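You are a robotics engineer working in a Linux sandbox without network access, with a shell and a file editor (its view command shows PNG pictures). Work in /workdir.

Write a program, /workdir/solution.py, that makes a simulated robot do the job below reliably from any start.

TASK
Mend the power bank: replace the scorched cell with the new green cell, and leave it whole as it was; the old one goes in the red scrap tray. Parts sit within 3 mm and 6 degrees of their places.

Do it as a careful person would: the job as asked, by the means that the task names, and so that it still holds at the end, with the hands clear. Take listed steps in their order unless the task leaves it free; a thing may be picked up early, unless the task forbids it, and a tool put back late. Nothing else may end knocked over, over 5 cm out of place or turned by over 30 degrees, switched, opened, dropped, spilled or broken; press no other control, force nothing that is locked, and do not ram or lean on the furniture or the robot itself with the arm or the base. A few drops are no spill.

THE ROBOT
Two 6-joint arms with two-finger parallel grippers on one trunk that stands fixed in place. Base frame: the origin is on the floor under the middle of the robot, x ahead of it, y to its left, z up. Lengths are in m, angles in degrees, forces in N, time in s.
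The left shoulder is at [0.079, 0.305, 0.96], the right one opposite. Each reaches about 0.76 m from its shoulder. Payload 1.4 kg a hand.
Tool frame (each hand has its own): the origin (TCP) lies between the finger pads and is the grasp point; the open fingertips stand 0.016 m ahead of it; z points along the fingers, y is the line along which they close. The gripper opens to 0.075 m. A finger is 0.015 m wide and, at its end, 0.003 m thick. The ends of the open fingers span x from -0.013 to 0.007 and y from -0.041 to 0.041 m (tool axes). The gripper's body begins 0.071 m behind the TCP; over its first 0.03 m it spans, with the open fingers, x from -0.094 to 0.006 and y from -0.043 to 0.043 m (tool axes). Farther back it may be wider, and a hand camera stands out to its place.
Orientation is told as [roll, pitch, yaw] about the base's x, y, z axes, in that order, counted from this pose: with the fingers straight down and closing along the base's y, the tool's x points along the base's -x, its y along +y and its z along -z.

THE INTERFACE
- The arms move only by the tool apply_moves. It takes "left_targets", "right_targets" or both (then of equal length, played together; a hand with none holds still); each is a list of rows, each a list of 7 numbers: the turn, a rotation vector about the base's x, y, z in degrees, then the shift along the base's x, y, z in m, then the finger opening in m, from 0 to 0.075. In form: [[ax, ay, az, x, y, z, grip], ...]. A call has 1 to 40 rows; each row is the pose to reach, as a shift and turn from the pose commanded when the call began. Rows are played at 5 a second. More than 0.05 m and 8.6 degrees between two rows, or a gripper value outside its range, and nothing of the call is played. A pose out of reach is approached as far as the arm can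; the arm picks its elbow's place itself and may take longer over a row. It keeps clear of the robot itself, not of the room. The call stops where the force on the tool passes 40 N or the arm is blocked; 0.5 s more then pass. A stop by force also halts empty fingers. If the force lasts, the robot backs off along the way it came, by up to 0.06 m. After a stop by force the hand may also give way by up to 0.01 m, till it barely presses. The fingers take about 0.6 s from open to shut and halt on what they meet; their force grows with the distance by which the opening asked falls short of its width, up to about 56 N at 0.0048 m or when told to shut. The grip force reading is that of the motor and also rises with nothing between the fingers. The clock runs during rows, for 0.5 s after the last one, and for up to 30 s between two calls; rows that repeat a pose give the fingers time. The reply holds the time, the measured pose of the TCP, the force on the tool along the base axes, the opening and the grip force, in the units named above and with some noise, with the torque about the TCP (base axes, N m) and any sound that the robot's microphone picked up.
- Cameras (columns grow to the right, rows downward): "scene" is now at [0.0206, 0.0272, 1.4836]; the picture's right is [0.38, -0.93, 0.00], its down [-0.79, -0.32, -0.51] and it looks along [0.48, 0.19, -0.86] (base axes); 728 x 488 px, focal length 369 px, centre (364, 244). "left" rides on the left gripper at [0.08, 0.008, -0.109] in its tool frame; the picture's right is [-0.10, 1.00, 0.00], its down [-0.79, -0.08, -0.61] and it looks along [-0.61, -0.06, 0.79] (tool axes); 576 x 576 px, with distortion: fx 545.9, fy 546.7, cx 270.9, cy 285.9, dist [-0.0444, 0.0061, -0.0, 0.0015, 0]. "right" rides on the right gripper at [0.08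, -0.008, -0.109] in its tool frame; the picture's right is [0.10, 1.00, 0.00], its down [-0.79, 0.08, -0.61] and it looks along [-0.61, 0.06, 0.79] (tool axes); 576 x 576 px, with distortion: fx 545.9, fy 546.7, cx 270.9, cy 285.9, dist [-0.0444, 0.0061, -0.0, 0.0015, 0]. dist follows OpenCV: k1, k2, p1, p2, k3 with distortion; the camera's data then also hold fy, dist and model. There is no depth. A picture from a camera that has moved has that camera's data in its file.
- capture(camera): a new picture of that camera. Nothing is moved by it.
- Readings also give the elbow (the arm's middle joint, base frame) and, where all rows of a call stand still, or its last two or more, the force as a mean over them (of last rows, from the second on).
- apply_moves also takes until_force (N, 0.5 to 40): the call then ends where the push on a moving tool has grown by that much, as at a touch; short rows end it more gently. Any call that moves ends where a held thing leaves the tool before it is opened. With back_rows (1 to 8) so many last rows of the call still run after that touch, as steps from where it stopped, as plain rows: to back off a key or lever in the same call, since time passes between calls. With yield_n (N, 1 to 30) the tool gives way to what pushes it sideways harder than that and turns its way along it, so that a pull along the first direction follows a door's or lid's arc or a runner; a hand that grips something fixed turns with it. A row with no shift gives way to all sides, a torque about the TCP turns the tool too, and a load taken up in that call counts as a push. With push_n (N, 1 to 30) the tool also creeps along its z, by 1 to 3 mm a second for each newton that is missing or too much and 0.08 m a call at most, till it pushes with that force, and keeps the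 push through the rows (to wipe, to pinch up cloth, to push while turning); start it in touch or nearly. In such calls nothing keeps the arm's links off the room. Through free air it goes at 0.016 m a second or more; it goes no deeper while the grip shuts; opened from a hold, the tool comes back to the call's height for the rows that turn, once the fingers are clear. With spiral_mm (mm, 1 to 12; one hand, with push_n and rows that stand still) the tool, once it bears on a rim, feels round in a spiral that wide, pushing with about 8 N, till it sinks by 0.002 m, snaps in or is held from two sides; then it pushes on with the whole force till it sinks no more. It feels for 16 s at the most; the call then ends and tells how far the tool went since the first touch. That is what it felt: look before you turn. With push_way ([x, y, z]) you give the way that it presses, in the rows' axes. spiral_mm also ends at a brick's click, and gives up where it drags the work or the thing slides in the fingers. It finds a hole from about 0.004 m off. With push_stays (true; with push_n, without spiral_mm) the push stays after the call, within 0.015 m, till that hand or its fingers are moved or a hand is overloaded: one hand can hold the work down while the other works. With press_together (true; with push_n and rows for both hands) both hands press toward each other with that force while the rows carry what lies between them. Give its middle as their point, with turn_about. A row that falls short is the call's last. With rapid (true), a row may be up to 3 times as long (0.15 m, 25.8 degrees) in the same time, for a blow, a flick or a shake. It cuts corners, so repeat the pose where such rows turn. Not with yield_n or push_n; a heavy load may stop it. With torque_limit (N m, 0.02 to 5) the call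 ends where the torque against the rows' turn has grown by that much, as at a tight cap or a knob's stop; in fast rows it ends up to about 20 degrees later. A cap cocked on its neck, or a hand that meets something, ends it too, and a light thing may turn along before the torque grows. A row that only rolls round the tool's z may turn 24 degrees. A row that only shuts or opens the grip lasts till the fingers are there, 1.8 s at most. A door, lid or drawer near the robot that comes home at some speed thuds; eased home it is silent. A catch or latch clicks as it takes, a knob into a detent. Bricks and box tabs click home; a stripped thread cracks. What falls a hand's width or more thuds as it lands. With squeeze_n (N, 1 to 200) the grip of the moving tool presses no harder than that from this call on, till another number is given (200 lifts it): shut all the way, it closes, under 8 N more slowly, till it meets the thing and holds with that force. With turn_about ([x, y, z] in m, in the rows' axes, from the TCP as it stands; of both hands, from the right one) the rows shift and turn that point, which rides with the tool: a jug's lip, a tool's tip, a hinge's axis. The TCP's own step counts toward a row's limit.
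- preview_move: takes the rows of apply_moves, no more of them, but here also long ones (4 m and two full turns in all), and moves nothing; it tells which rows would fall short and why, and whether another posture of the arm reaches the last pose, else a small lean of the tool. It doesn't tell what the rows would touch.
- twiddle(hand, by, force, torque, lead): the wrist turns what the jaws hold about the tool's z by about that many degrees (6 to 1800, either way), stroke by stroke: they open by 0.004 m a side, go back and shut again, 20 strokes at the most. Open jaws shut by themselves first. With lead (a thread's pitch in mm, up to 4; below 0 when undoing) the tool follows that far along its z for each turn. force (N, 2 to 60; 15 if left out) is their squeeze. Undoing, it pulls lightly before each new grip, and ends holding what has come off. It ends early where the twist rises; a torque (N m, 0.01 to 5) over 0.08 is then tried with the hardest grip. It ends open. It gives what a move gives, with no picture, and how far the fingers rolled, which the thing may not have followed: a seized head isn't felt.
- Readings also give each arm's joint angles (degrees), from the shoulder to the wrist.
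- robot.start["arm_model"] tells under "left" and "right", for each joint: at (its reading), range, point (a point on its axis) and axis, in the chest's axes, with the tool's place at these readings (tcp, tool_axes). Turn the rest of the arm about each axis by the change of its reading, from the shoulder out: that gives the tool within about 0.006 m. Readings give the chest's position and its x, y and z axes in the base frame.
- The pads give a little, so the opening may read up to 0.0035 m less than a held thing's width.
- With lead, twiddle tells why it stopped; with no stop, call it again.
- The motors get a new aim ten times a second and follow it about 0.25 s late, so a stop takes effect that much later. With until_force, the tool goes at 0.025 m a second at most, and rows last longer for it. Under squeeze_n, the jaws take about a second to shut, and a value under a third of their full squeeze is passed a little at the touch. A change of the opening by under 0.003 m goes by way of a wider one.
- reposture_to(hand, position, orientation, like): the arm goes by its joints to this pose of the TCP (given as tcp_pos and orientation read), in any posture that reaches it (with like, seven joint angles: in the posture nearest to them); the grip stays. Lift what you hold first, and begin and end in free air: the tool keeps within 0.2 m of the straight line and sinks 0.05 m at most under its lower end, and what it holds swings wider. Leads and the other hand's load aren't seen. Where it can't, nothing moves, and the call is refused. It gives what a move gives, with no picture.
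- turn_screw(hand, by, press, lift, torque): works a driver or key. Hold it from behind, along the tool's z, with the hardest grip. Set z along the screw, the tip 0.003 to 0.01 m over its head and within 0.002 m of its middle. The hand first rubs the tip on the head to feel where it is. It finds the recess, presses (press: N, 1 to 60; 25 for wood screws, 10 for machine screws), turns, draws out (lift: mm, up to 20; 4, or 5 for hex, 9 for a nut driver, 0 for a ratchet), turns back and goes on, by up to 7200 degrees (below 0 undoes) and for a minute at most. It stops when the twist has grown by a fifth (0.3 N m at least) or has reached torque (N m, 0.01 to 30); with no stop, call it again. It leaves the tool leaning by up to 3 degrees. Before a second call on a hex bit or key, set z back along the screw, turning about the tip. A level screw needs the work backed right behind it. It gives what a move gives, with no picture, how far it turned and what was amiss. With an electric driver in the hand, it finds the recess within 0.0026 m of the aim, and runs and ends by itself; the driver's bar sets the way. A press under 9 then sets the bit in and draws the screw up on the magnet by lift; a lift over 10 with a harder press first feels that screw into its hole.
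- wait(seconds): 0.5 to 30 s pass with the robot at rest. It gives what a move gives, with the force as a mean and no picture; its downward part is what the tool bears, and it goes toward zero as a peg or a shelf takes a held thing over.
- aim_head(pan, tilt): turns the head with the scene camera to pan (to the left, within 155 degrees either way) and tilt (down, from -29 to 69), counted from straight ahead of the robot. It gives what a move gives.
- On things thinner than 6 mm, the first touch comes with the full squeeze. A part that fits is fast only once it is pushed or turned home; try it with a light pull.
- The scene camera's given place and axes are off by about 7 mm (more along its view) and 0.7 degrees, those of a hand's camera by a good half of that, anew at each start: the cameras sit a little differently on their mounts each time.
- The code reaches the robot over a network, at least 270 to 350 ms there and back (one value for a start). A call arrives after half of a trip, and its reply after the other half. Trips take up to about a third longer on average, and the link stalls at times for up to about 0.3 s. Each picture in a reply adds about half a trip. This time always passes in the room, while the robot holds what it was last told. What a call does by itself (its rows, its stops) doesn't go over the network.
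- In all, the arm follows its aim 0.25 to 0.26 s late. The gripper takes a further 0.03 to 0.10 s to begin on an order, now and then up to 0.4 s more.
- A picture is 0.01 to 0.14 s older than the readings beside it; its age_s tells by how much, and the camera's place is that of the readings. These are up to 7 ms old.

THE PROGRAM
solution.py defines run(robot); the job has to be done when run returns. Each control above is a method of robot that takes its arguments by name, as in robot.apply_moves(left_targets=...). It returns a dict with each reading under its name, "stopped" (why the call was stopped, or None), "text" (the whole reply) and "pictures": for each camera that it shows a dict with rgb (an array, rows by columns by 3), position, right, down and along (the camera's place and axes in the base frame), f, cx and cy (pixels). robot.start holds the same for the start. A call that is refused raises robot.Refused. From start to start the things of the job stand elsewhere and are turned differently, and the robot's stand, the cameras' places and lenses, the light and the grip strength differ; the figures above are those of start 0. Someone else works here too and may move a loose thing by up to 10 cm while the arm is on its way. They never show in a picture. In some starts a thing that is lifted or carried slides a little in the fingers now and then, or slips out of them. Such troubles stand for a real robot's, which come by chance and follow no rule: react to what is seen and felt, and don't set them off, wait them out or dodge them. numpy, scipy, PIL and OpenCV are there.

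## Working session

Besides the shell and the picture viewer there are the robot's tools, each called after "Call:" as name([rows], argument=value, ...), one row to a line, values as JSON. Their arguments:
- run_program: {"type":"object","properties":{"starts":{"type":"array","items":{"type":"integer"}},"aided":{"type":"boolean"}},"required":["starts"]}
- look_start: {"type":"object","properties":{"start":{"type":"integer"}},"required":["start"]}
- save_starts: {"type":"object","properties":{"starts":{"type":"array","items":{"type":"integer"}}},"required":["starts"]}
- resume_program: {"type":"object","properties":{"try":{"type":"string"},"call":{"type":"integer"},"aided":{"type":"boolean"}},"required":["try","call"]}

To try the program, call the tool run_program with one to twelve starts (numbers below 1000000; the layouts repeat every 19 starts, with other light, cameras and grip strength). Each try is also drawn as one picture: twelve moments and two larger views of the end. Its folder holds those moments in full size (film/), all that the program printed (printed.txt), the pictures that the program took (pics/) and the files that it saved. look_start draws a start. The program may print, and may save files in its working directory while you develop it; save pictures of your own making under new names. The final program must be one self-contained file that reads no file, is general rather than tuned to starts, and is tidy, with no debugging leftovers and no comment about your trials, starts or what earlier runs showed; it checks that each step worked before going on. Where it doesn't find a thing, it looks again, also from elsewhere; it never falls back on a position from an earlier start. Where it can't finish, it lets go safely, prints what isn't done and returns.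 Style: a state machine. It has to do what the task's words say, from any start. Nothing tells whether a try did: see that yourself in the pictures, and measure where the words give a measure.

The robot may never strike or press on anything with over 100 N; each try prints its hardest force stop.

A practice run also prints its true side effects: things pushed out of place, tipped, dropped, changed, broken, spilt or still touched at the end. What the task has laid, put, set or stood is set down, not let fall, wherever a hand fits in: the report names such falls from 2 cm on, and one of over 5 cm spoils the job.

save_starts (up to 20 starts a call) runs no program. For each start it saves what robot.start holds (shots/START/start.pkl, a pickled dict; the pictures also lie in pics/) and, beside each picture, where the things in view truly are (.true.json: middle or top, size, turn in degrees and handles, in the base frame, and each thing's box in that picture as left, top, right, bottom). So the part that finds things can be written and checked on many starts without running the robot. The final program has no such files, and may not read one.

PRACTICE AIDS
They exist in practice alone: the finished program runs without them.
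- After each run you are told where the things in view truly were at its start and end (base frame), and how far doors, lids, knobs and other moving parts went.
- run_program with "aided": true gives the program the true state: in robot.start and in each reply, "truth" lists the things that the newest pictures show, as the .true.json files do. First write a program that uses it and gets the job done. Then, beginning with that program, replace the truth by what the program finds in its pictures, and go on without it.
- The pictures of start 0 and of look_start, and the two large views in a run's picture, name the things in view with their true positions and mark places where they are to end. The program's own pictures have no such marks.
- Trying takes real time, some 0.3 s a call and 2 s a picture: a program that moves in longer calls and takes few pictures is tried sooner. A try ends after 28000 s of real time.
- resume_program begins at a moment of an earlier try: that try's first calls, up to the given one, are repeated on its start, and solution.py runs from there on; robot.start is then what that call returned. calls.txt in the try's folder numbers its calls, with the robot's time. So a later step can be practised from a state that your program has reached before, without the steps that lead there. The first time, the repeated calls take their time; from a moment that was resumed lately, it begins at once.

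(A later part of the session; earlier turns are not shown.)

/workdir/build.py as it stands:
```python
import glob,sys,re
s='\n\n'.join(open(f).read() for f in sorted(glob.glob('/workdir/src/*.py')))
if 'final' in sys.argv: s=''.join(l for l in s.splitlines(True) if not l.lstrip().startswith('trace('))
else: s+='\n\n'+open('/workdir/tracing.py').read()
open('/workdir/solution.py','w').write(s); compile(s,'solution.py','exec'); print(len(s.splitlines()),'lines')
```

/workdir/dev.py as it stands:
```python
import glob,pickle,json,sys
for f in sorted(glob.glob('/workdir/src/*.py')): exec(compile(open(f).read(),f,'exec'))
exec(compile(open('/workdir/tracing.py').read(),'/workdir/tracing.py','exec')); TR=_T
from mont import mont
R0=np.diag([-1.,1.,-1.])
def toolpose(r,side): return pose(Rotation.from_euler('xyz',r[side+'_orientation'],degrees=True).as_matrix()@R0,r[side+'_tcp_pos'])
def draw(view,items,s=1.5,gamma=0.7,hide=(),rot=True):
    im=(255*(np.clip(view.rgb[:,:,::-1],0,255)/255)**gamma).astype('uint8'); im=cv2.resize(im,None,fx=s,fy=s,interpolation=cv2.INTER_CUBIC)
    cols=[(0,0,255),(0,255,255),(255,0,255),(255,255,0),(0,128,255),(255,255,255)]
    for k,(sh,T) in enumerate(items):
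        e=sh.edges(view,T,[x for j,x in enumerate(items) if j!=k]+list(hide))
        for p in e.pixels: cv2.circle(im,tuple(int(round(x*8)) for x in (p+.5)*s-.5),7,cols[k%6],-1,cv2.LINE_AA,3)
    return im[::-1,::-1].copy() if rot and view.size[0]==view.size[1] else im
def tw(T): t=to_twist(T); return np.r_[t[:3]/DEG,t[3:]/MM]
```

```bash
cd /workdir && cat src/50_bench.py
```

```text
# ---------------------------------------------------------------------------
# The bench: where everything is, as the cameras tell it
# ---------------------------------------------------------------------------

TABLE_HEIGHT = 0.73
GOOD_MATCH, SURE_MATCH = 0.5, 0.7
GRID_STEP, GRID_HALF = 4 * MM, 125
GRID = np.dstack([*np.mgrid[-GRID_HALF:GRID_HALF, -GRID_HALF:GRID_HALF], np.zeros((2 * GRID_HALF,) * 2)]) * GRID_STEP


def grid_index(points):
    index = np.clip(np.round(points[..., :2] / GRID_STEP).astype(int) + GRID_HALF, 0, 2 * GRID_HALF - 1)
    return index[..., 0], index[..., 1]


def depth_within(mask):
    """For each square of the grid, how far it is from the nearest one outside the mask."""
    return cv2.distanceTransform(np.uint8(mask), cv2.DIST_L2, 5) * GRID_STEP


def cheapest(costs, count, apart):
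    """(cost, point) of the cheapest squares of the grid that are that far apart."""
    costs, found = costs.copy(), []
    while len(found) < count and costs.min() < np.inf:
        best = np.unravel_index(costs.argmin(), costs.shape)
        found.append((costs[best], GRID[best]))
        costs[np.linalg.norm(GRID - GRID[best], axis=2) < apart] = np.inf
    return found


def level_spread(placed, degrees, millimetres):
    """Covariance, in its own frame, of a thing that may have turned and shifted that much on the table."""
    change = adjoint(pose(placed[:3, :3].T))
    return change @ spread((0.3, 0.3, degrees), (millimetres, millimetres, 0.5)) @ change.T


class Look(NamedTuple):
    """A picture, its camera's pose, the robot's parts in it, and the doubt about a pose seen in it."""
    view: View
    camera: np.ndarray
    own: list
    doubt: object


class Bench:
    """All poses are in the vise's frame, whose y points away from the robot."""

    def __init__(self, robot):
        self.robot = robot
        self.arms = [Arm(robot, side) for side in ("left", "right")]
        self.vise, self.rack = Thing("vise", VISE, BLUE), Thing("rack", RACK, BLACK)
        self.vise.pose = self.rack.pose = np.eye(4)
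        self.plate = Thing("plate of the arms", ARM_PLATE, BLACK)
        self.tray = Thing("scrap tray", TRAY, RED, creases=0)
        self.cover = cover()
        self.board = strip("charging board", BOARD, GREEN, 94.7, snaps=True)
        self.bridge = strip("contact bridge", BRIDGE, ORANGE, 85.7, snaps=False)
        self.cells = [cell("cell", GREEN, socket) for socket in SOCKETS]
        self.old, self.new = cell("scorched cell", BLACK, 0), cell("new cell", GREEN, 0)
        self.old.pose, self.new.pose, self.new.seated = None, None, False
        self.bare = self.table = np.ones(GRID.shape[:2], bool)
        self.heights = np.zeros(GRID.shape[:2])

    def things(self, *but):
        """The things whose places are known."""
        every = [self.vise, self.rack, self.plate, self.tray, self.cover, self.board, self.bridge,
                 self.old, self.new, *self.cells]
        return [thing for thing in every if thing.pose is not None and thing not in but]

    def around(self, look, *but):
        return look.own + [(thing.shape, inv(look.camera) @ thing.pose) for thing in self.things(*but)]

    def picture(self, camera):
        return View(self.robot.capture(camera=camera)["pictures"][camera])

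    def find_bank(self, view):
        """Set up the vise's frame from a picture of the head's that shows the closed bank."""
        camera = shift(z=-TABLE_HEIGHT) @ view.pose
        whole = Thing("power bank", VISE + moved(COVER, self.cover.seat), BLUE)
        for overlap, placed in spot(view, camera, whole, BLUE)[:3]:
            if placed[:2, 1] @ placed[:2, 3] < 0:
                placed = placed @ turn(Z * np.pi)
            found = fit(view, whole.shape, inv(camera) @ placed, spread((0.1, 0.1, 8), (6, 6, 1)))
            trace("note", "bank", overlap, found.match)
            if overlap > 0.55 and found.match > 0.6:
                self.plate.pose = inv(view.pose @ found.pose)
                for arm in self.arms:
                    arm.base = self.plate.pose
                    arm.update_pose()
                return True
        return False

    def fit_vise(self, look):
        """Fit the vise together with what is snapped fast to it."""
        fast = (self.vise, self.rack, *(part for part in (self.board, self.cover) if part.seated))
        return fit(look.view, joined(fast), inv(look.camera), 2 * look.doubt(np.eye(4)), self.around(look, *fast))

    def look_from_head(self, point=(0, -0.04, 0)):
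        way = carry(inv(self.plate.pose), point) - self.robot.start["pictures"]["scene"]["position"] * Z
        self.robot.aim_head(pan=float(np.arctan2(way[1], way[0]) / DEG),
                            tilt=float(min(np.arcsin(-unit(way)[2]) / DEG + 2, 68)))
        view = self.picture("scene")
        look = Look(view, self.plate.pose @ view.pose, [], lambda placed: spread((0.4, 0.4, 1), 4))
        found = self.fit_vise(look)
        trace("note", "head vise", found.match, found.support)
        if found.match > GOOD_MATCH:
            look = Look(view, inv(found.pose), [], lambda placed: spread(0.3, 1))
        return look

    def look_from_hand(self, arm, load_shows=True):
        """Take a picture, and learn from it how the camera sits on the hand and where the hand is."""
        view, fingers = self.picture(arm.side), hand_shape(arm.side, round(arm.gap / MM * 2) / 2)
        if not arm.load and len(arm.mount_errors) < 9:
            found = fit(view, fingers, inv(arm.given_mount), spread(0.4, 3))
            trace("note", "mount", found.match, tw(inv(arm.given_mount @ found.pose)))
            if found.match > GOOD_MATCH:
                arm.mount_errors.append(to_twist(inv(arm.given_mount @ found.pose)))
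        look = Look(view, arm.pose @ arm.mount, [(fingers, inv(arm.mount))], arm.doubt)
        if arm.load and load_shows:
            self.measure_hold(look, arm)
        found = self.fit_vise(look)
        trace("vise", self, arm, look, found)
        if found.match > GOOD_MATCH and found.support > 25:
            covariance = np.linalg.inv(found.information + np.linalg.inv(spread(10, 50)))
            change = adjoint(shift(*-arm.pose[:3, 3]))
            arm.learn(inv(found.pose @ from_twist(covariance @ found.gradient)), 3 * change @ covariance @ change.T)
        return look._replace(camera=arm.pose @ arm.mount)

    def measure_hold(self, look, arm):
        """Find how the load sits between the fingers, where it may have slid and turned."""
        part, others = arm.load, self.around(look, arm.load)
        change = adjoint(inv(arm.first_hold) @ shift(z=10 * MM))
        near, wide = (fit(look.view, part.shape, inv(arm.mount) @ arm.first_hold, change @ play @ change.T, others)
                      for play in (spread(0.8, 0.7), spread((1.5, 8, 1.5), (4, 0.7, 4))))
        trace("hold", self, arm, look, near, wide)
        outlines = [look.view.pixels(carry(found.pose, part.shape.corners)) for found in (near, wide)]
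        slid = max(np.ptp(bound(outlines, axis=1), axis=0).max() for bound in (np.min, np.max)) > 5
        if slid and wide.match > max(near.match + 0.08, 0.4):
            arm.hold = arm.first_hold = arm.mount @ wide.pose
        elif near.match > 0.35:
            arm.hold = arm.mount @ near.pose
        arm.update_pose()

    def showing(self, look, thing, placed):
        """Some pixels at which the thing would show at a pose in the camera's frame, and its paint at each."""
        rows, columns = np.nonzero(thing.shape.silhouette(look.view, placed))
        pixels = np.random.default_rng(0).permutation(np.column_stack([columns, rows]))[:4000]
        rays = np.column_stack([(pixels - look.view.centre) / look.view.focal, np.ones(len(pixels))])
        depth, solid = thing.shape.cast(placed, rays)
        shown = depth < 9
        for shape, where in self.around(look, thing):
            shown &= shape.cast(where, rays)[0] > depth
        return (pixels[shown, 1], pixels[shown, 0]), thing.shape.paints[solid[shown]]

    def tinge(self, look, thing, placed):
        """How much more of its hue the thing's coloured body shows than the picture does at large."""
        pixels, paints = self.showing(look, thing, placed)
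        tinge = look.view.tinge[..., thing.hue]
        shown = tinge[pixels][paints == thing.hue] - np.median(tinge)
        return shown.mean() if len(shown) > 0.15 * len(paints) else np.nan

    def markings(self, look, thing, placed):
        """How well the thing's label, contacts and the like fall on pixels that lack its hue, from -1 to 1."""
        pixels, paints = self.showing(look, thing, placed)
        if thing.hue == BLACK or len(set(paints)) < 2:
            return 0
        tinge, width = look.view.tinge[..., thing.hue], int(0.02 * look.view.focal[0] / max(placed[2, 3], 0.1))
        lack, marked = (cv2.dilate(tinge, np.ones((width, width))) - tinge)[pixels], paints != thing.hue
        return unit(lack - lack.mean()) @ unit(marked - marked.mean())

    def fit_thing(self, look, thing, guess, covariance):
        """Fit the thing near the guess; where its hue is lacking it does not match at all."""
        found = fit(look.view, thing.shape, inv(look.camera) @ guess, covariance + look.doubt(guess),
                    self.around(look, thing))
        pale = thing.hue != BLACK and self.tinge(look, thing, found.pose) < 0.04
        return found._replace(match=0) if pale else found

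    def measure(self, look, thing, covariance, least=GOOD_MATCH):
        """If the thing is about where it is thought to be, take the pose in which it is seen."""
        found = self.fit_thing(look, thing, thing.pose, covariance)
        trace("measure", self, thing, look, thing.pose, found, found.match > least)
        if found.match > least:
            thing.pose = look.camera @ found.pose
        return found.match > least

    def sighting(self, look, thing, guess, covariance):
        """Fit a lost thing near the guess: (how likely it is to be there, its pose, the fit)."""
        found = self.fit_thing(look, thing, guess, covariance)
        placed, before = look.camera @ found.pose, thing.last_pose
        spin = np.arctan2(*before[:3, 0] @ placed[:3, 1::-1])
        placed = placed @ turn(Z * (spin if thing.round else np.round(spin / np.pi) * np.pi))
        pixels, paints = self.showing(look, thing, found.pose)
        painted = np.any([look.view.patches[paint][pixels] for paint in thing.painted], axis=0)
        score = (found.match * found.support / (found.support + 2) + 0.5 * self.markings(look, thing, found.pose)
                 + 0.4 * painted.sum() / (len(paints) + 10)
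                 + 0.1 * placed[2, :3] @ before[2, :3] - bool(thing.hints) * np.linalg.norm((placed - before)[:2, 3]))
        return score, placed, found

    def askew_sighting(self, look, thing, placed):
        """The same for a thing that may lean or lie on something, and so be nearer than it seems."""
        change = adjoint(shift(*thing.middle))
        for share in (1, 0.3):
            nearer = np.r_[0, 0, 0, 0.08 * (inv(placed) @ look.camera)[:3, 3]]
            score, placed, found = self.sighting(
                look, thing, placed, share * (change @ spread(7, 2) @ change.T + np.outer(nearer, nearer)))
        return score - 0.15 - (carry(placed, thing.skin)[:, 2].min() < -5 * MM), placed, found

    def discover(self, look, thing, tumbled=True):
        """Look for the thing anywhere on the table: upright, or any way up if it may have tumbled."""
        def allowed(point):
            return self.table[grid_index(point)] or tumbled and np.linalg.norm(point - thing.last_pose[:2, 3]) < 0.2

        paints, rests, guesses = (thing.painted, thing.rests, thing.hints[:]) if tumbled else ([thing.hue], [UPRIGHT], [])
        for paint in paints:
            spots = spot(look.view, look.camera, thing, paint, rests, self.around(look, thing), allowed)
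            guesses += [shift(z=TRAY_FLOOR * self.in_tray(thing, placed)) @ placed for _, placed in spots[:2 + len(rests)]]
        sightings = sorted((self.sighting(look, thing, guess, level_spread(guess, 8, 4)) for guess in guesses), key=first)
        if tumbled:
            sightings += [self.askew_sighting(look, thing, placed) for _, placed, _ in sightings[-3:]]
        sightings = [(score, placed, found) for score, placed, found in sightings if min(score, found.match) > GOOD_MATCH]
        trace("sightings", self, thing, look, sightings)
        if sightings:
            thing.pose = max(sightings, key=first)[1]
        return bool(sightings)

    def track(self, look, thing):
        """Whether the thing is still about where it was. Its pose becomes the one seen, if any."""
        before, ends = thing.pose, [thing.low, thing.high]
        if self.measure(look, thing, level_spread(before, 3, 5), SURE_MATCH):
            return True
        thing.lose()
        return self.discover(look, thing) and np.abs(carry(thing.pose, ends) - carry(before, ends)).max() < 0.015

    def notice_moves(self, look):
        """Follow loose things that are no longer seen where they were, but somewhere else."""
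        for thing in self.things(self.vise, self.rack, self.plate, self.old, *(arm.load for arm in self.arms)):
            before = thing.last_pose = thing.pose
            moved_away = (before[2, 3] < 0.01 and not self.measure(look, thing, level_spread(before, 2, 3))
                          and self.discover(look, thing, tumbled=False)
                          and 0.015 < np.linalg.norm((thing.pose - before)[:3, 3]) < 0.13)
            trace("note", "MOVED " + thing.name) if moved_away else None
            if not moved_away:
                thing.pose = before

    def in_tray(self, thing, placed):
        tray = self.tray
        return tray in self.things(thing) and np.all(np.abs(carry(inv(tray.pose) @ placed, thing.middle))[:2] < tray.high[:2])

    def landing(self, part):
        """Where the part would first meet something if it fell straight down."""
        placed, points = part.pose, carry(part.pose, part.skin)
        while min(points[:, 2].min(), self.clearance(points, part).min()) > 1 * MM:
            placed, points = shift(z=-2 * MM) @ placed, points - 2 * MM * Z
        return placed

    def lookouts(self, thing):
        """Points to look at for a lost thing: first those near its last place and hidden from the head."""
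        costs = np.linalg.norm((GRID - thing.last_pose[:3, 3])[..., :2], axis=2) + 0.15 * self.bare
        costs[(self.clearance(GRID + 0.02 * Z) < 0.015) | (depth_within(~self.bare) > 0.08)] = np.inf
        return [point + 0.02 * Z for _, point in cheapest(costs, 14, 0.09)]

    def map_table(self, look):
        """Find the bare table top: what is smooth, of one tint and joined to the ground round the vise."""
        smooth = cv2.GaussianBlur(look.view.rgb, (0, 0), 1.2)
        rough = np.sqrt(np.sum(np.square(np.gradient(np.log(smooth + 15), axis=(0, 1))), axis=(0, 3)))
        pixels = look.view.pixels(carry(inv(look.camera), GRID))
        ring = (np.abs(np.linalg.norm(GRID / (0.12, 0.08, 1), axis=2) - 1) < 0.05) & look.view.shows(pixels)
        columns, rows = pixels[ring].astype(int).T
        tint = chroma(smooth)
        even = (rough < 0.05) & (np.linalg.norm(tint - np.median(tint[rows, columns], axis=0), axis=2) < 0.06)
        _, labels = cv2.connectedComponents(cv2.morphologyEx(np.uint8(even), cv2.MORPH_OPEN, np.ones((5, 5))),
                                            connectivity=4)
        bare = np.isin(labels, labels[rows, columns]) & (labels > 0)
        self.bare = (sample(np.float32(bare), pixels) > 0.5) & look.view.shows(pixels)
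        self.table = depth_within(~self.bare & ~self.covered(look)) < 0.06

    def covered(self, look):
        """The squares of the grid that known things hide."""
        known = np.max([shape.silhouette(look.view, placed) for shape, placed in self.around(look)], axis=0)
        return sample(cv2.dilate(known, np.ones((13, 13))), look.view.pixels(carry(inv(look.camera), GRID))) > 0

    def map_heights(self, look):
        """Take whatever is neither bare nor a known thing to be in the way: low near the robot, tall beyond the vise."""
        depth = depth_within(~self.bare & ~self.covered(look))
        tall = (GRID[..., 1] > 0.06) | (np.abs(GRID[..., 0]) > 0.42)
        self.heights = np.minimum(np.interp(depth, (0.006, 0.012, 0.12), (0, 0.04, 0.27)), np.where(tall, 1, 0.05))

    def greens(self, look):
        greens = np.array([self.tinge(look, one, inv(look.camera) @ one.seat) for one in self.cells])
        trace("note", "greens", greens)
        return greens

    def find_scorched(self, look):
        """The socket's cell that alone is not green is the scorched one."""
        greens = self.greens(look)
        worst, second = np.argsort(greens)[:2]
        if np.isnan(greens).any() or greens[worst] > 0.4 * greens[second] or greens[second] < 0.2:
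            return False
        self.old.pose = self.old.seat = self.new.seat = self.cells.pop(worst).seat
        return True

    def clearance(self, points, *but):
        """How far each point is from everything but the table."""
        heights = self.heights[grid_index(points)]
        return np.min([thing.distance(points) for thing in self.things(*but)]
                      + [np.where(heights > 0, points[..., 2] - heights, 1)], axis=0)


@functools.lru_cache(maxsize=None)
def joined(things):
    return Shape(*[solid for thing in things for solid in moved(thing.solids, getattr(thing, "seat", thing.pose))])
```

```bash
cd /workdir && cat src/60_job.py
```

```text
# ---------------------------------------------------------------------------
# The job as a state machine: each state is a method that returns the next
# ---------------------------------------------------------------------------

ON_TABLE, IN_TRAY, IN_BANK = "on the table", "in the scrap tray", "in the power bank"
TRIES_PER_STEP = 12
PROBES = np.array([(0, 0), (0, 0), (1.2, 0), (-1.2, 0), (0, 1.2), (0, -1.2), (2.4, 0), (-2.4, 0)]) * MM


class Job:
    def __init__(self, robot):
        self.robot = robot
        self.bench = bench = Bench(robot)
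        self.planner = Planner(bench)
        self.steps = [(bench.cover, ON_TABLE), (bench.board, ON_TABLE), (bench.bridge, ON_TABLE), (bench.old, IN_TRAY),
                      (bench.new, IN_BANK), (bench.bridge, IN_BANK), (bench.board, IN_BANK), (bench.cover, IN_BANK)]
        self.part = self.place = self.plan = self.arm = self.stopovers = None
        self.tries = self.probes = 0
        self.given_up = False

    def run(self):
        state = self.find_bank
        while state:
            trace("state", self, state)
            try:
                state = state()
            except (Trouble, self.robot.Refused) as trouble:
                print(f"{state.__name__}: {trouble}")
                trace("note", "TROUBLE", trouble)
                state = self.report if state == self.leave else self.recover

    # Finding things

    def find_bank(self):
        if self.bench.find_bank(View(self.robot.start["pictures"]["scene"])):
            return self.survey
        for pan in (0, 35, -35, 70, -70):
            self.robot.aim_head(pan=pan, tilt=55)
            if self.bench.find_bank(self.bench.picture("scene")):
                return self.survey
        print("The power bank is nowhere to be seen.")
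        return self.report

    def overview(self):
        for arm in self.bench.arms:
            self.planner.withdraw(arm)
        return self.bench.look_from_head()

    def survey(self):
        bench = self.bench
        self.arm = min(bench.arms, key=lambda arm: np.linalg.norm(carry(arm.base, arm.pivots[0])))
        look = self.overview()
        bench.map_table(look)
        for thing in (bench.tray, bench.new):
            bench.discover(look, thing, tumbled=False)
        bench.map_heights(look)
        return self.next_step

    def missing(self):
        bench = self.bench
        return [thing for thing in (bench.tray, bench.new, self.part) if thing.pose is None]

    def next_step(self):
        if not self.steps or self.given_up:
            return self.leave
        self.part, self.place = self.steps[0]
        if not self.arm.sights:
            return self.calibrate
        if self.part.seated and self.part.pose is None:
            return self.find_scorched
        return self.search if self.missing() else self.choose

    def peer(self, point, distance, headings):
        """Look at a point with the open hand's camera; None if the arm can't get there."""
        _, tool = min((self.planner.vantage(self.arm, point, distance, heading) for heading in headings),
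                      key=first)
        if tool is None:
            return None
        self.arm.grip = OPEN
        self.planner.go(self.arm, tool)
        return self.bench.look_from_hand(self.arm)

    def along_bank(self, swing):
        """The heading along the bank away from the arm's shoulder, turned that far toward the back."""
        return [swing if carry(self.arm.base, self.arm.pivots[0])[0] < 0 else 180 - swing]

    def calibrate(self):
        for swing, distance in ((0, 0.11), (30, 0.08), (-30, 0.08)):
            self.peer((0, 0, 0.1), distance, self.along_bank(swing))
        if not self.arm.sights:
            raise Trouble(f"the {self.arm.side} hand's camera does not see the vise")
        return self.next_step

    def find_scorched(self):
        for swing in (35, 0, 60, -30):
            look = self.peer((0, 0, 0.085), 0.075, self.along_bank(swing))
            if look and self.bench.find_scorched(look):
                return self.next_step
        raise Trouble("no one cell looks scorched")

    def search(self):
        """Look for a lost thing with the head, then from place to place with the hand's camera."""
        bench, thing, overview = self.bench, self.missing()[0], self.overview()
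        views = [(point, self.along_bank(swing)) for swing in (30, -40) for point in bench.lookouts(thing)]
        if bench.discover(overview, thing, tumbled=bool(thing.hints)):
            point, heading = carry(thing.pose, thing.middle), thing.heading(thing.pose) / DEG
            views[:0] = [(point, [heading + swing, heading + swing + 180]) for swing in (20, 90)]
            if self.planner.vantage(self.arm, point, 0.1, heading)[1] is None:
                return self.next_step
            thing.pose, thing.hints = None, [*thing.hints, thing.pose]
        for point, headings in views:
            look = self.peer(point, 0.1, headings)
            if look and bench.discover(look, thing, tumbled=bool(thing.hints)):
                if bench.cover.seated:
                    bench.map_heights(overview)
                return self.next_step
        print(f"The {thing.name} is nowhere to be seen.")
        return self.leave

    # Taking a part

    def places(self):
        part = self.part
        if self.place == IN_BANK:
            return [(0, part.seat @ turn(Z * spin)) for spin in ((0, np.pi) if part.round else (0,))]
        if self.place == IN_TRAY:
            return self.planner.tray_places(part)
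        return self.planner.parking_places(part, [turn(Z * heading * DEG) for heading in range(-90, 91, 30)], 30)

    def route(self, picks):
        """The plan that takes the part to its place or, if one grasp can't do that, to a stopover on the table."""
        planner, places = self.planner, self.places()
        plan = planner.plan(self.part, picks, places)
        if plan or not picks:
            return plan
        self.stopovers = self.stopovers or planner.stopovers(self.part, places)
        plan = planner.plan(self.part, picks, self.stopovers)
        return plan and plan._replace(stopover=True)

    def choose(self):
        planner, part = self.planner, self.part
        plan = (min(planner.turnovers(part, part.pose), key=first, default=None)
                or self.route(planner.picks(part, part.pose)) or planner.push(part))
        trace("plan", part, plan)
        if plan is None:
            if not self.part.seated:
                self.part.lose()
            raise Trouble(f"neither hand can put the {self.part.name} {self.place}")
        if plan.arm is not self.arm:
            self.planner.withdraw(self.arm)
        self.plan, self.arm, self.part.pose = plan, plan.arm, plan.source
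        return self.approach if self.arm.sights else self.calibrate

    def grasp_pose(self):
        return self.part.pose @ inv(self.plan.grasp.hold)

    def approach(self):
        """Come down to the part in stages, making sure at each that it is still where it was."""
        arm, part, bench = self.arm, self.part, self.bench
        arm.grip = self.plan.grasp.opening
        self.planner.go(arm, backed(self.grasp_pose(), 0.06))
        for distance in (0.015, 0):
            look = bench.look_from_hand(arm)
            if part.seated:
                if part is bench.bridge:
                    bench.measure(look, part, spread(0.5, 0.5))
            elif not bench.track(look, part):
                arm.glide(backed(arm.pose, 0.05))
                raise Trouble(f"the {part.name} is not where it was")
            arm.settle(backed(self.grasp_pose(), distance), 0.8 * MM + distance / 10, step=0.008)
        return self.shove if isinstance(self.plan.grasp, Shove) else self.grasp

    def shove(self):
        part, shove = self.part, self.plan.grasp
        if shove.pinching:
            self.arm.set_grip(0)
        self.arm.follow(part.pose @ shove.way, touching=True)
        part.pose = part.pose @ shove.outcome
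        if shove.wall:
            self.plan = self.plan._replace(grasp=Grasp(inv(shove.way[-1]) @ shove.outcome, shove.wall, 0, False))
            return self.grasp
        self.let_go()
        return self.look_again

    def look_again(self):
        """After a move that only prepares the step, find the part afresh."""
        self.planner.withdraw(self.arm)
        self.part.lose()
        return self.recover

    def grasp(self):
        arm, part, grasp = self.arm, self.part, self.plan.grasp
        arm.set_grip(0)
        too_high = (arm.pose - self.grasp_pose())[2, 3]
        trace("note", "too high", too_high / MM)
        if abs(arm.gap - grasp.width) > 3.5 * MM or abs(too_high) > (6 * MM if arm.pose[2, 3] > 0.04 and part.tall else 2.3 * MM):
            raise Trouble(f"the fingers did not close well on the {part.name}")
        arm.load, arm.hold = part, inv(arm.pose) @ part.pose
        arm.hold[1, 3] = grasp.hold[1, 3]
        arm.first_hold = arm.hold
        return self.lift

    def holding(self):
        return self.arm.load and self.arm.gap > 0.6 * self.plan.grasp.width

    def check_load(self):
        if not self.holding():
            raise Trouble(f"the {self.part.name} slipped out of the fingers")

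    def lift(self):
        arm, part = self.arm, self.part
        part.seated = False
        arm.glide(shift(z=part.rise(part.pose) + 0.018) @ arm.pose, step=3 * MM, touching=True)
        self.check_load()
        self.bench.look_from_hand(arm)
        return self.replan

    def replan(self):
        """Choose the goal anew, by how the part really sits in the hand and where things are now."""
        self.bench.notice_moves(self.bench.look_from_head())
        pick = Plan(0, self.arm, self.plan.grasp._replace(hold=self.arm.hold), self.part.pose)
        self.plan = self.route([pick]) or self.plan
        trace("plan", self.part, self.plan)
        return self.line_up if self.part.rise(self.plan.goal) else self.carry_over

    # Putting it down

    def over(self, height, aside=(0, 0)):
        """The tool's pose that holds the part that high over its goal."""
        return shift(*aside, height) @ self.plan.goal @ inv(self.arm.hold)

    def height(self):
        return (self.part.pose - self.plan.goal)[2, 3]

    def carry_over(self):
        arm, bench = self.arm, self.bench
        tray, before = bench.tray, bench.tray.pose
        into_tray = bench.in_tray(self.part, self.plan.goal)
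        self.planner.go(arm, self.over(0.04 if into_tray else 0.02))
        self.check_load()
        look = bench.look_from_hand(arm)
        if into_tray:
            if not bench.track(look, tray):
                if tray.pose is None:
                    tray.pose = before
                    self.planner.withdraw(arm)
                raise Trouble("the scrap tray is not where it was")
            self.plan = self.plan._replace(goal=shift(*(tray.pose - before)[:3, 3]) @ self.plan.goal)
        return self.set_down

    def set_down(self):
        """Lower the part until it stays behind the command."""
        self.arm.settle(self.over(6 * MM), 1.5 * MM, step=6 * MM)
        for height in np.arange(0, -15, -2.5) * MM:
            self.arm.glide(self.over(height), step=2 * MM, touching=True)
            self.check_load()
            trace("note", "down", height / MM, self.height() / MM)
            if self.height() > height + 2.5 * MM:
                return self.release
        raise Trouble(f"the {self.part.name} met nothing to rest on")

    def line_up(self):
        """See the part and the bank together from beside the bank, then bring the part above its seat."""
        arm, part = self.arm, self.part
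        self.planner.go(arm, self.over(part.free + 0.012, (0, -0.03)))
        self.check_load()
        self.bench.look_from_hand(arm)
        arm.settle(self.over(part.free + 6 * MM), 1.2 * MM, step=8 * MM)
        self.bench.look_from_hand(arm)
        self.probes, arm.heard = 0, ""
        return self.aim

    def aim(self):
        """Bring the part just above its guides."""
        arm, part = self.arm, self.part
        if self.probes == len(PROBES):
            raise Trouble(f"the {part.name} does not go in")
        arm.settle(self.over(part.guided + 4 * MM, PROBES[self.probes]), 1.2 * MM, step=4 * MM)
        self.check_load()
        self.bench.look_from_hand(arm, load_shows=not part.round)
        arm.settle(self.over(part.guided + 2.5 * MM, PROBES[self.probes]), 0.7 * MM)
        trace("note", "lined", tw(inv(self.plan.goal) @ part.pose))
        return self.insert

    def insert(self):
        """Lower the part down its guides; if it stands on them instead, aim a little differently."""
        arm, part, aside = self.arm, self.part, PROBES[self.probes]
        for height in np.linspace(part.guided - 4 * MM, 0, int(part.guided / 0.007) + 2):
            arm.glide(self.over(height, aside), step=1.5 * MM, touching=True)
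            self.check_load()
            trace("note", "insert", height / MM, tw(inv(self.plan.goal) @ part.pose))
            if self.height() > max(height + 4 * MM, part.guided - 4.5 * MM) and "snap" not in arm.heard:
                self.probes += 1
                if part.round:
                    arm.correct_depth(part.guided - 0.5 * MM - self.height())
                return self.aim
            if self.height() > height + 4 * MM:
                self.rock(height)
        return self.press

    def rock(self, height):
        """Free a part that binds on its guides, by circling ever wider."""
        for radius in np.array([1.5, 3, 4.5]) * MM:
            circle = [radius * np.array([np.cos(a), np.sin(a)]) for a in np.arange(13) * 30 * DEG]
            self.arm.follow([self.over(height - 1 * MM, aside) for aside in circle + [(0, 0)]], touching=True)
            trace("note", "rock", radius / MM, tw(inv(self.plan.goal) @ self.part.pose))
            if self.height() < height + 4 * MM:
                return
        raise Trouble(f"the {self.part.name} is stuck on its guides")

    def press(self):
        """Push the part home: until it snaps if it has a catch, else until it rests."""
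        arm, part = self.arm, self.part
        for depth in np.arange(3, 25 if part.snaps else 4, 3) * MM:
            if "snap" in arm.heard:
                break
            arm.glide(self.over(-depth), step=3 * MM, touching=True)
            trace("note", "press", depth / MM, tw(inv(self.plan.goal) @ part.pose))
        return self.release

    def let_go(self):
        arm = self.arm
        arm.glide(arm.pose, touching=True)
        arm.load = None
        arm.set_grip(self.plan.grasp.opening)
        arm.glide(backed(arm.pose, 0.05), step=8 * MM)

    def release(self):
        self.let_go()
        return self.look_again if self.plan.stopover or self.given_up else self.verify

    def verify(self):
        """See that the part is where it should be, now that it is free of the fingers."""
        part, bench = self.part, self.bench
        look = bench.look_from_hand(self.arm)
        if self.place == IN_BANK:
            bench.measure(look, part, spread(2, 2))
            trace("note", "verify", tw(inv(self.plan.goal) @ part.pose))
            if "snap" not in self.arm.heard if part.snaps else abs(self.height()) > 4 * MM:
                raise Trouble(f"the {part.name} is not seated")
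            part.pose, part.seated = part.seat, True
        else:
            stayed = bench.track(look, part)
            if not (stayed if self.place == ON_TABLE else part.pose is not None and bench.in_tray(part, part.pose)):
                raise Trouble(f"the {part.name} did not stay where it was put")
        self.steps.pop(0)
        self.tries, self.stopovers = 0, None
        return self.next_step

    # When a step isn't done yet, and ending

    def recover(self):
        """Go on from how things stand; after too many tries, only to put down what is in the hand."""
        arm, part = self.arm, self.part
        self.tries += 1
        if self.tries > TRIES_PER_STEP + 3:
            return self.leave
        if self.tries > TRIES_PER_STEP:
            self.given_up, self.place = True, ON_TABLE
        if self.holding():
            return self.lift if part.rise(part.pose) or carry(part.pose, part.skin)[:, 2].min() < 0.01 else self.replan
        if arm.load:
            arm.load, part.pose = None, self.bench.landing(part)
            part.lose(part.seat)
        if arm.grip == 0:
            self.let_go()
        return self.next_step

    def leave(self):
        if self.arm.grip == 0:
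            self.let_go()
        for arm in self.bench.arms:
            self.planner.withdraw(arm)
        return self.report

    def report(self):
        for part, place in self.steps:
            print(f"Not done: putting the {part.name} {place}.")
        if not self.steps:
            print("The power bank is mended.")


def run(robot):
    Job(robot).run()
```

```bash
cd /workdir && python build.py && cat tracing.py && cat story.py && cat snap.py && cat t12.py
```

```text
1848 lines
# dev-only hooks, appended by build.py
import sys,time; sys.path.insert(0,'/workdir')
from rec import Rec
np.set_printoptions(precision=2,suppress=True,linewidth=220)
_T={'log':sys.stdout,'robot':None,'t0':time.process_time(),'draw':True,'dir':'.'}
_N={'cover':'blue cover','charging board':'charging board','contact bridge':'orange contact bridge','scorched cell':'scorched cell','new cell':'new green cell','scrap tray':'red scrap tray'}
def tw(T): t=to_twist(T); return np.r_[t[:3]/DEG,t[3:]/MM]
def _up(T): i=np.abs(T[2,:3]).argmax(); return '+-'[int(T[2,i]<0)]+'xyz'[i]+'%d'%(np.arccos(min(abs(T[2,i]),1))/DEG)
def _w(*a):
    print(f"{_T['robot'].n:4d}",*[round(float(x),2) if isinstance(x,(float,np.floating)) else x for x in a],file=_T['log'],flush=True)
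def _true(name):
    r=_T['robot']; c=[t for t in r.start.get('truth') or [] if t['name']=='blue cover']
    t=[t for t in r.last.get('truth') or [] if t['name']==_N.get(name) and 'centre' in t]
    if not c or not t: return ''
    c=c[0]; t=t[0]; B=shift(*c['centre'][:2],.73)@turn(Z*c['yaw']*DEG)
    return f"TRUE {carry(inv(B),t['centre'])/MM} yaw {t['yaw']-c['yaw']} tilt {t['tilt']}"
def _draw(look,shape,T,others,col):
    if not _T['draw']: return
    n=_T['robot'].n
    if _T.get('n')!=n: _T['n']=n; _T['im']=cv2.resize((255*(np.clip(look.view.rgb[:,:,::-1],0,255)/255)**.75).astype('uint8'),None,fx=1.5,fy=1.5,interpolation=cv2.INTER_CUBIC)
    im=_T['im']
    for p in shape.edges(look.view,T,others).pixels: cv2.circle(im,tuple(int(round(x*8)) for x in (p+.5)*1.5-.5),9,col,-1,cv2.LINE_AA,3)
    cv2.imwrite(f"{_T['dir']}/f{n:04d}.jpg",im[::-1,::-1] if im.shape[0]==im.shape[1] else im)
def trace(kind,*a):
    if _T['robot'] is None: return
    if kind=='note': _w('  ',*a)
    elif kind=='state': _w('==',a[1].__name__,a[0].part and a[0].part.name,a[0].place,'cpu',round(time.process_time()-_T['t0']))
    elif kind=='move':
        arm,r,n=a; s=arm.side
        _w('     mv',s[0],n,'t',r['clock'],(arm.pose[:3,3]/MM).round(1),'F',r[s+'_ft_force'],'gap',arm.gap/MM,r[s+'_grip_force'],r['stopped'] or '',*[l for l in r['text'].splitlines() if 'heard' in l])
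    elif kind=='vise':
        b,arm,look,f=a; d=difference(inv(f.pose)@inv(arm.mount),arm.pose)
        creep=tw(inv(arm.forward(arm.motors)[0])@arm.base@look.view.pose@inv(arm.given_mount))[3:]
        _w('   vise',f.match,round(f.support),'corr',np.r_[d[:3]/DEG,d[3:]/MM],'creep',creep,'q',(arm.joints/DEG).round())
        fast=(b.vise,b.rack,*(p for p in (b.board,b.cover) if p.seated)); _draw(look,joined(fast),f.pose,b.around(look,*fast),(0,0,255))
        _draw(look,*look.own[0],[],(255,255,0))
    elif kind=='hold':
        b,arm,look,n,w=a; p=arm.load; f=w if w.match>n.match+.1 else n
        _w('   hold',p.name,n.match,tw(arm.mount@n.pose@inv(arm.first_hold)),w.match,tw(arm.mount@w.pose@inv(arm.first_hold)),'mid',carry(look.camera@f.pose,p.middle)/MM,_true(p.name))
        _draw(look,p.shape,f.pose,b.around(look,p),(0,255,255))
    elif kind=='measure':
        b,t,look,g,f,there=a
        _w('   measure',t.name,there,f.match,round(f.support),tw(inv(g)@look.camera@f.pose),'mid',carry(look.camera@f.pose,t.middle)/MM,_true(t.name))
        _draw(look,t.shape,f.pose,b.around(look,t),(255,0,255) if there else (255,255,255))
    elif kind=='sightings':
        b,t,look,S=a; S=sorted(S,key=first,reverse=True)
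        _w('   sightings',t.name,*['| %s s%.2f m%.2f %s'%(_up(p),s,f.match,(carry(p,t.middle)/MM).round()) for s,p,f in S[:2]],_true(t.name))
        if S: _draw(look,t.shape,S[0][2].pose,b.around(look,t),(255,0,255))
    elif kind=='plan':
        p,best=a[:2]
        if best: _w('   plan',p.name,best.cost,best.arm.side,'tool z',(best.source@inv(best.grasp.hold))[:3,2],'at',inv(best.grasp.hold)[:3,3]/MM,'goal',_up(best.goal),tw(best.goal).round(),*a[2:])
        else: _w('   plan',p.name,'NONE')
def run(robot):
    robot=Rec(robot); _T['robot']=robot; _T['log']=open('log.txt','w')
    Job(robot).run()
# one line per run: drops, sightings by hand, plans, troubles
import sys,glob,re
for d in sorted(glob.glob(f'runs/{sys.argv[1]}*')):
    out=[]; st=''; sight=None
    for l in open(d+'/log.txt'):
        l=re.sub(r'\s+',' ',l.strip()); l=re.sub(r'\.([ \]])',r'\1',l).replace('[ ','['); n=l.split(' ')[0]
        if m:=re.search(r'== (\w+)',l):
            st=m[1]; cpu=l.split()[-1]
            if st=='choose' and sight: out.append(sight); sight=None
            if st=='shove': out.append(f'SHOVE@{n}')
        elif 'DROP' in l or 'MOVED' in l or 'Error' in l or 'nowhere' in l: out.append('\n  '+l)
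        elif 'TROUBLE' in l: out.append(f'!{n} '+l.split('TROUBLE ')[1][:46])
        elif m:=re.search(r'sightings .*? \| (\S+) s\S+ (m\S+) (\[.*?\])',l): sight=f'({m[1]} {m[2]} {m[3]})' if st!='replan' and st!='survey' else None
        elif (m:=re.search(r'plan .*? ([\d.]+) (left|right).*goal (\S+)',l)) and st=='choose' and (len(sys.argv)>2 or out and out[-1][0]=='('): out.append(f'{m[2][0]}{float(m[1]):.0f}>{m[3]}')
    o=[x for i,x in enumerate(out) if not any(re.sub(r'!\d+','',x)==re.sub(r'!\d+','',y) and x[0]=='!' for y in out[max(0,i-3):i])]
    print('#',d[5:],'cpu',cpu,*o[:int(sys.argv[3]) if len(sys.argv)>3 else 40])
# snap.py RUN CALL: replay a run with its own solution up to a call and store the program's state
import sys,pickle,io,contextlib,types
from rec import *
TH=('vise','rack','plate','tray','cover','board','bridge','old','new')
def take(p,n):
    m=types.ModuleType('sol'); sys.modules['sol']=m; G=m.__dict__
    exec(compile(open(p+'/solution.py').read(),'sol','exec'),G); r=Replay(p+'/rec.pkl'); r.log=r.log[:n+1]; G['trace']=lambda *a:None
    j=G['Job'](r)
    def stop(kind,*a):
        if kind=='state' and r.n>=n: raise End('snapped')
    G['trace']=stop
    try:
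        with contextlib.redirect_stdout(io.StringIO()): j.run()
    except End as e: pass
    b=j.bench
    return dict(start=r.start,bare=b.bare,heights=b.heights,table=getattr(b,'table',None),steps=len(j.steps),arm=j.arm.side,cells=[c.seat for c in b.cells],
      things={k:{a:getattr(getattr(b,k),a) for a in('pose','last_pose','hints','seat','seated') if hasattr(getattr(b,k),a)} for k in TH},
      arms=[{**{k:v for k,v in vars(a).items() if k not in('robot','load','sights')},'sights':[tuple(s) for s in a.sights]} for a in b.arms])
def restore(G,robot,f):
    S=pickle.load(open(f,'rb')); robot.start=S['start']; j=G['Job'](robot); b=j.bench; b.bare,b.heights=S['bare'],S['heights']
    if S['table'] is not None: b.table=S['table']
    for k,d in S['things'].items(): vars(getattr(b,k)).update(d)
    b.cells=[c for c in b.cells if any(np.allclose(c.seat,s) for s in S['cells'])]
    for a,d in zip(b.arms,S['arms']):
        vars(a).update(d); a.sights=[G['Sight'](*s) for s in a.sights]
        if a.side==S['arm']: j.arm=a
    j.steps=j.steps[-S['steps']:]; j.part,j.place=j.steps[0]
    return j
if __name__=='__main__': pickle.dump(take('runs/'+sys.argv[1],int(sys.argv[2])),open(f'runs/{sys.argv[1]}/snap{sys.argv[2]}.pkl','wb'))
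# plan from a recorded moment: t12.py RUN CALL
from dev import *
from dev import _up
import snap,os,types,time
p='runs/'+sys.argv[1]; f=f'{p}/snap{sys.argv[2]}.pkl'
if not os.path.exists(f): pickle.dump(snap.take(p,int(sys.argv[2])),open(f,'wb'))
j=snap.restore(globals(),types.SimpleNamespace(),f); b=j.bench; t=j.part; P=j.planner
if t.pose is None: t.pose=t.last_pose
def show(pl):
    if not pl: return 'NONE'
    T=pl.source@inv(pl.grasp.hold); 
    return '%s %s c%.0f lean%.0f -> %s %s'%(type(pl.grasp).__name__,pl.arm.side[0],pl.cost,np.arccos(-T[2,2])/DEG,_up(pl.goal),(carry(pl.goal,t.middle)[:2]/MM).round())
if __name__=='__main__':
    t0=time.time(); print(sys.argv[1],show(min(P.turnovers(t,t.pose),key=first,default=None)),'|',show(P.push(t)),round(time.time()-t0))
```

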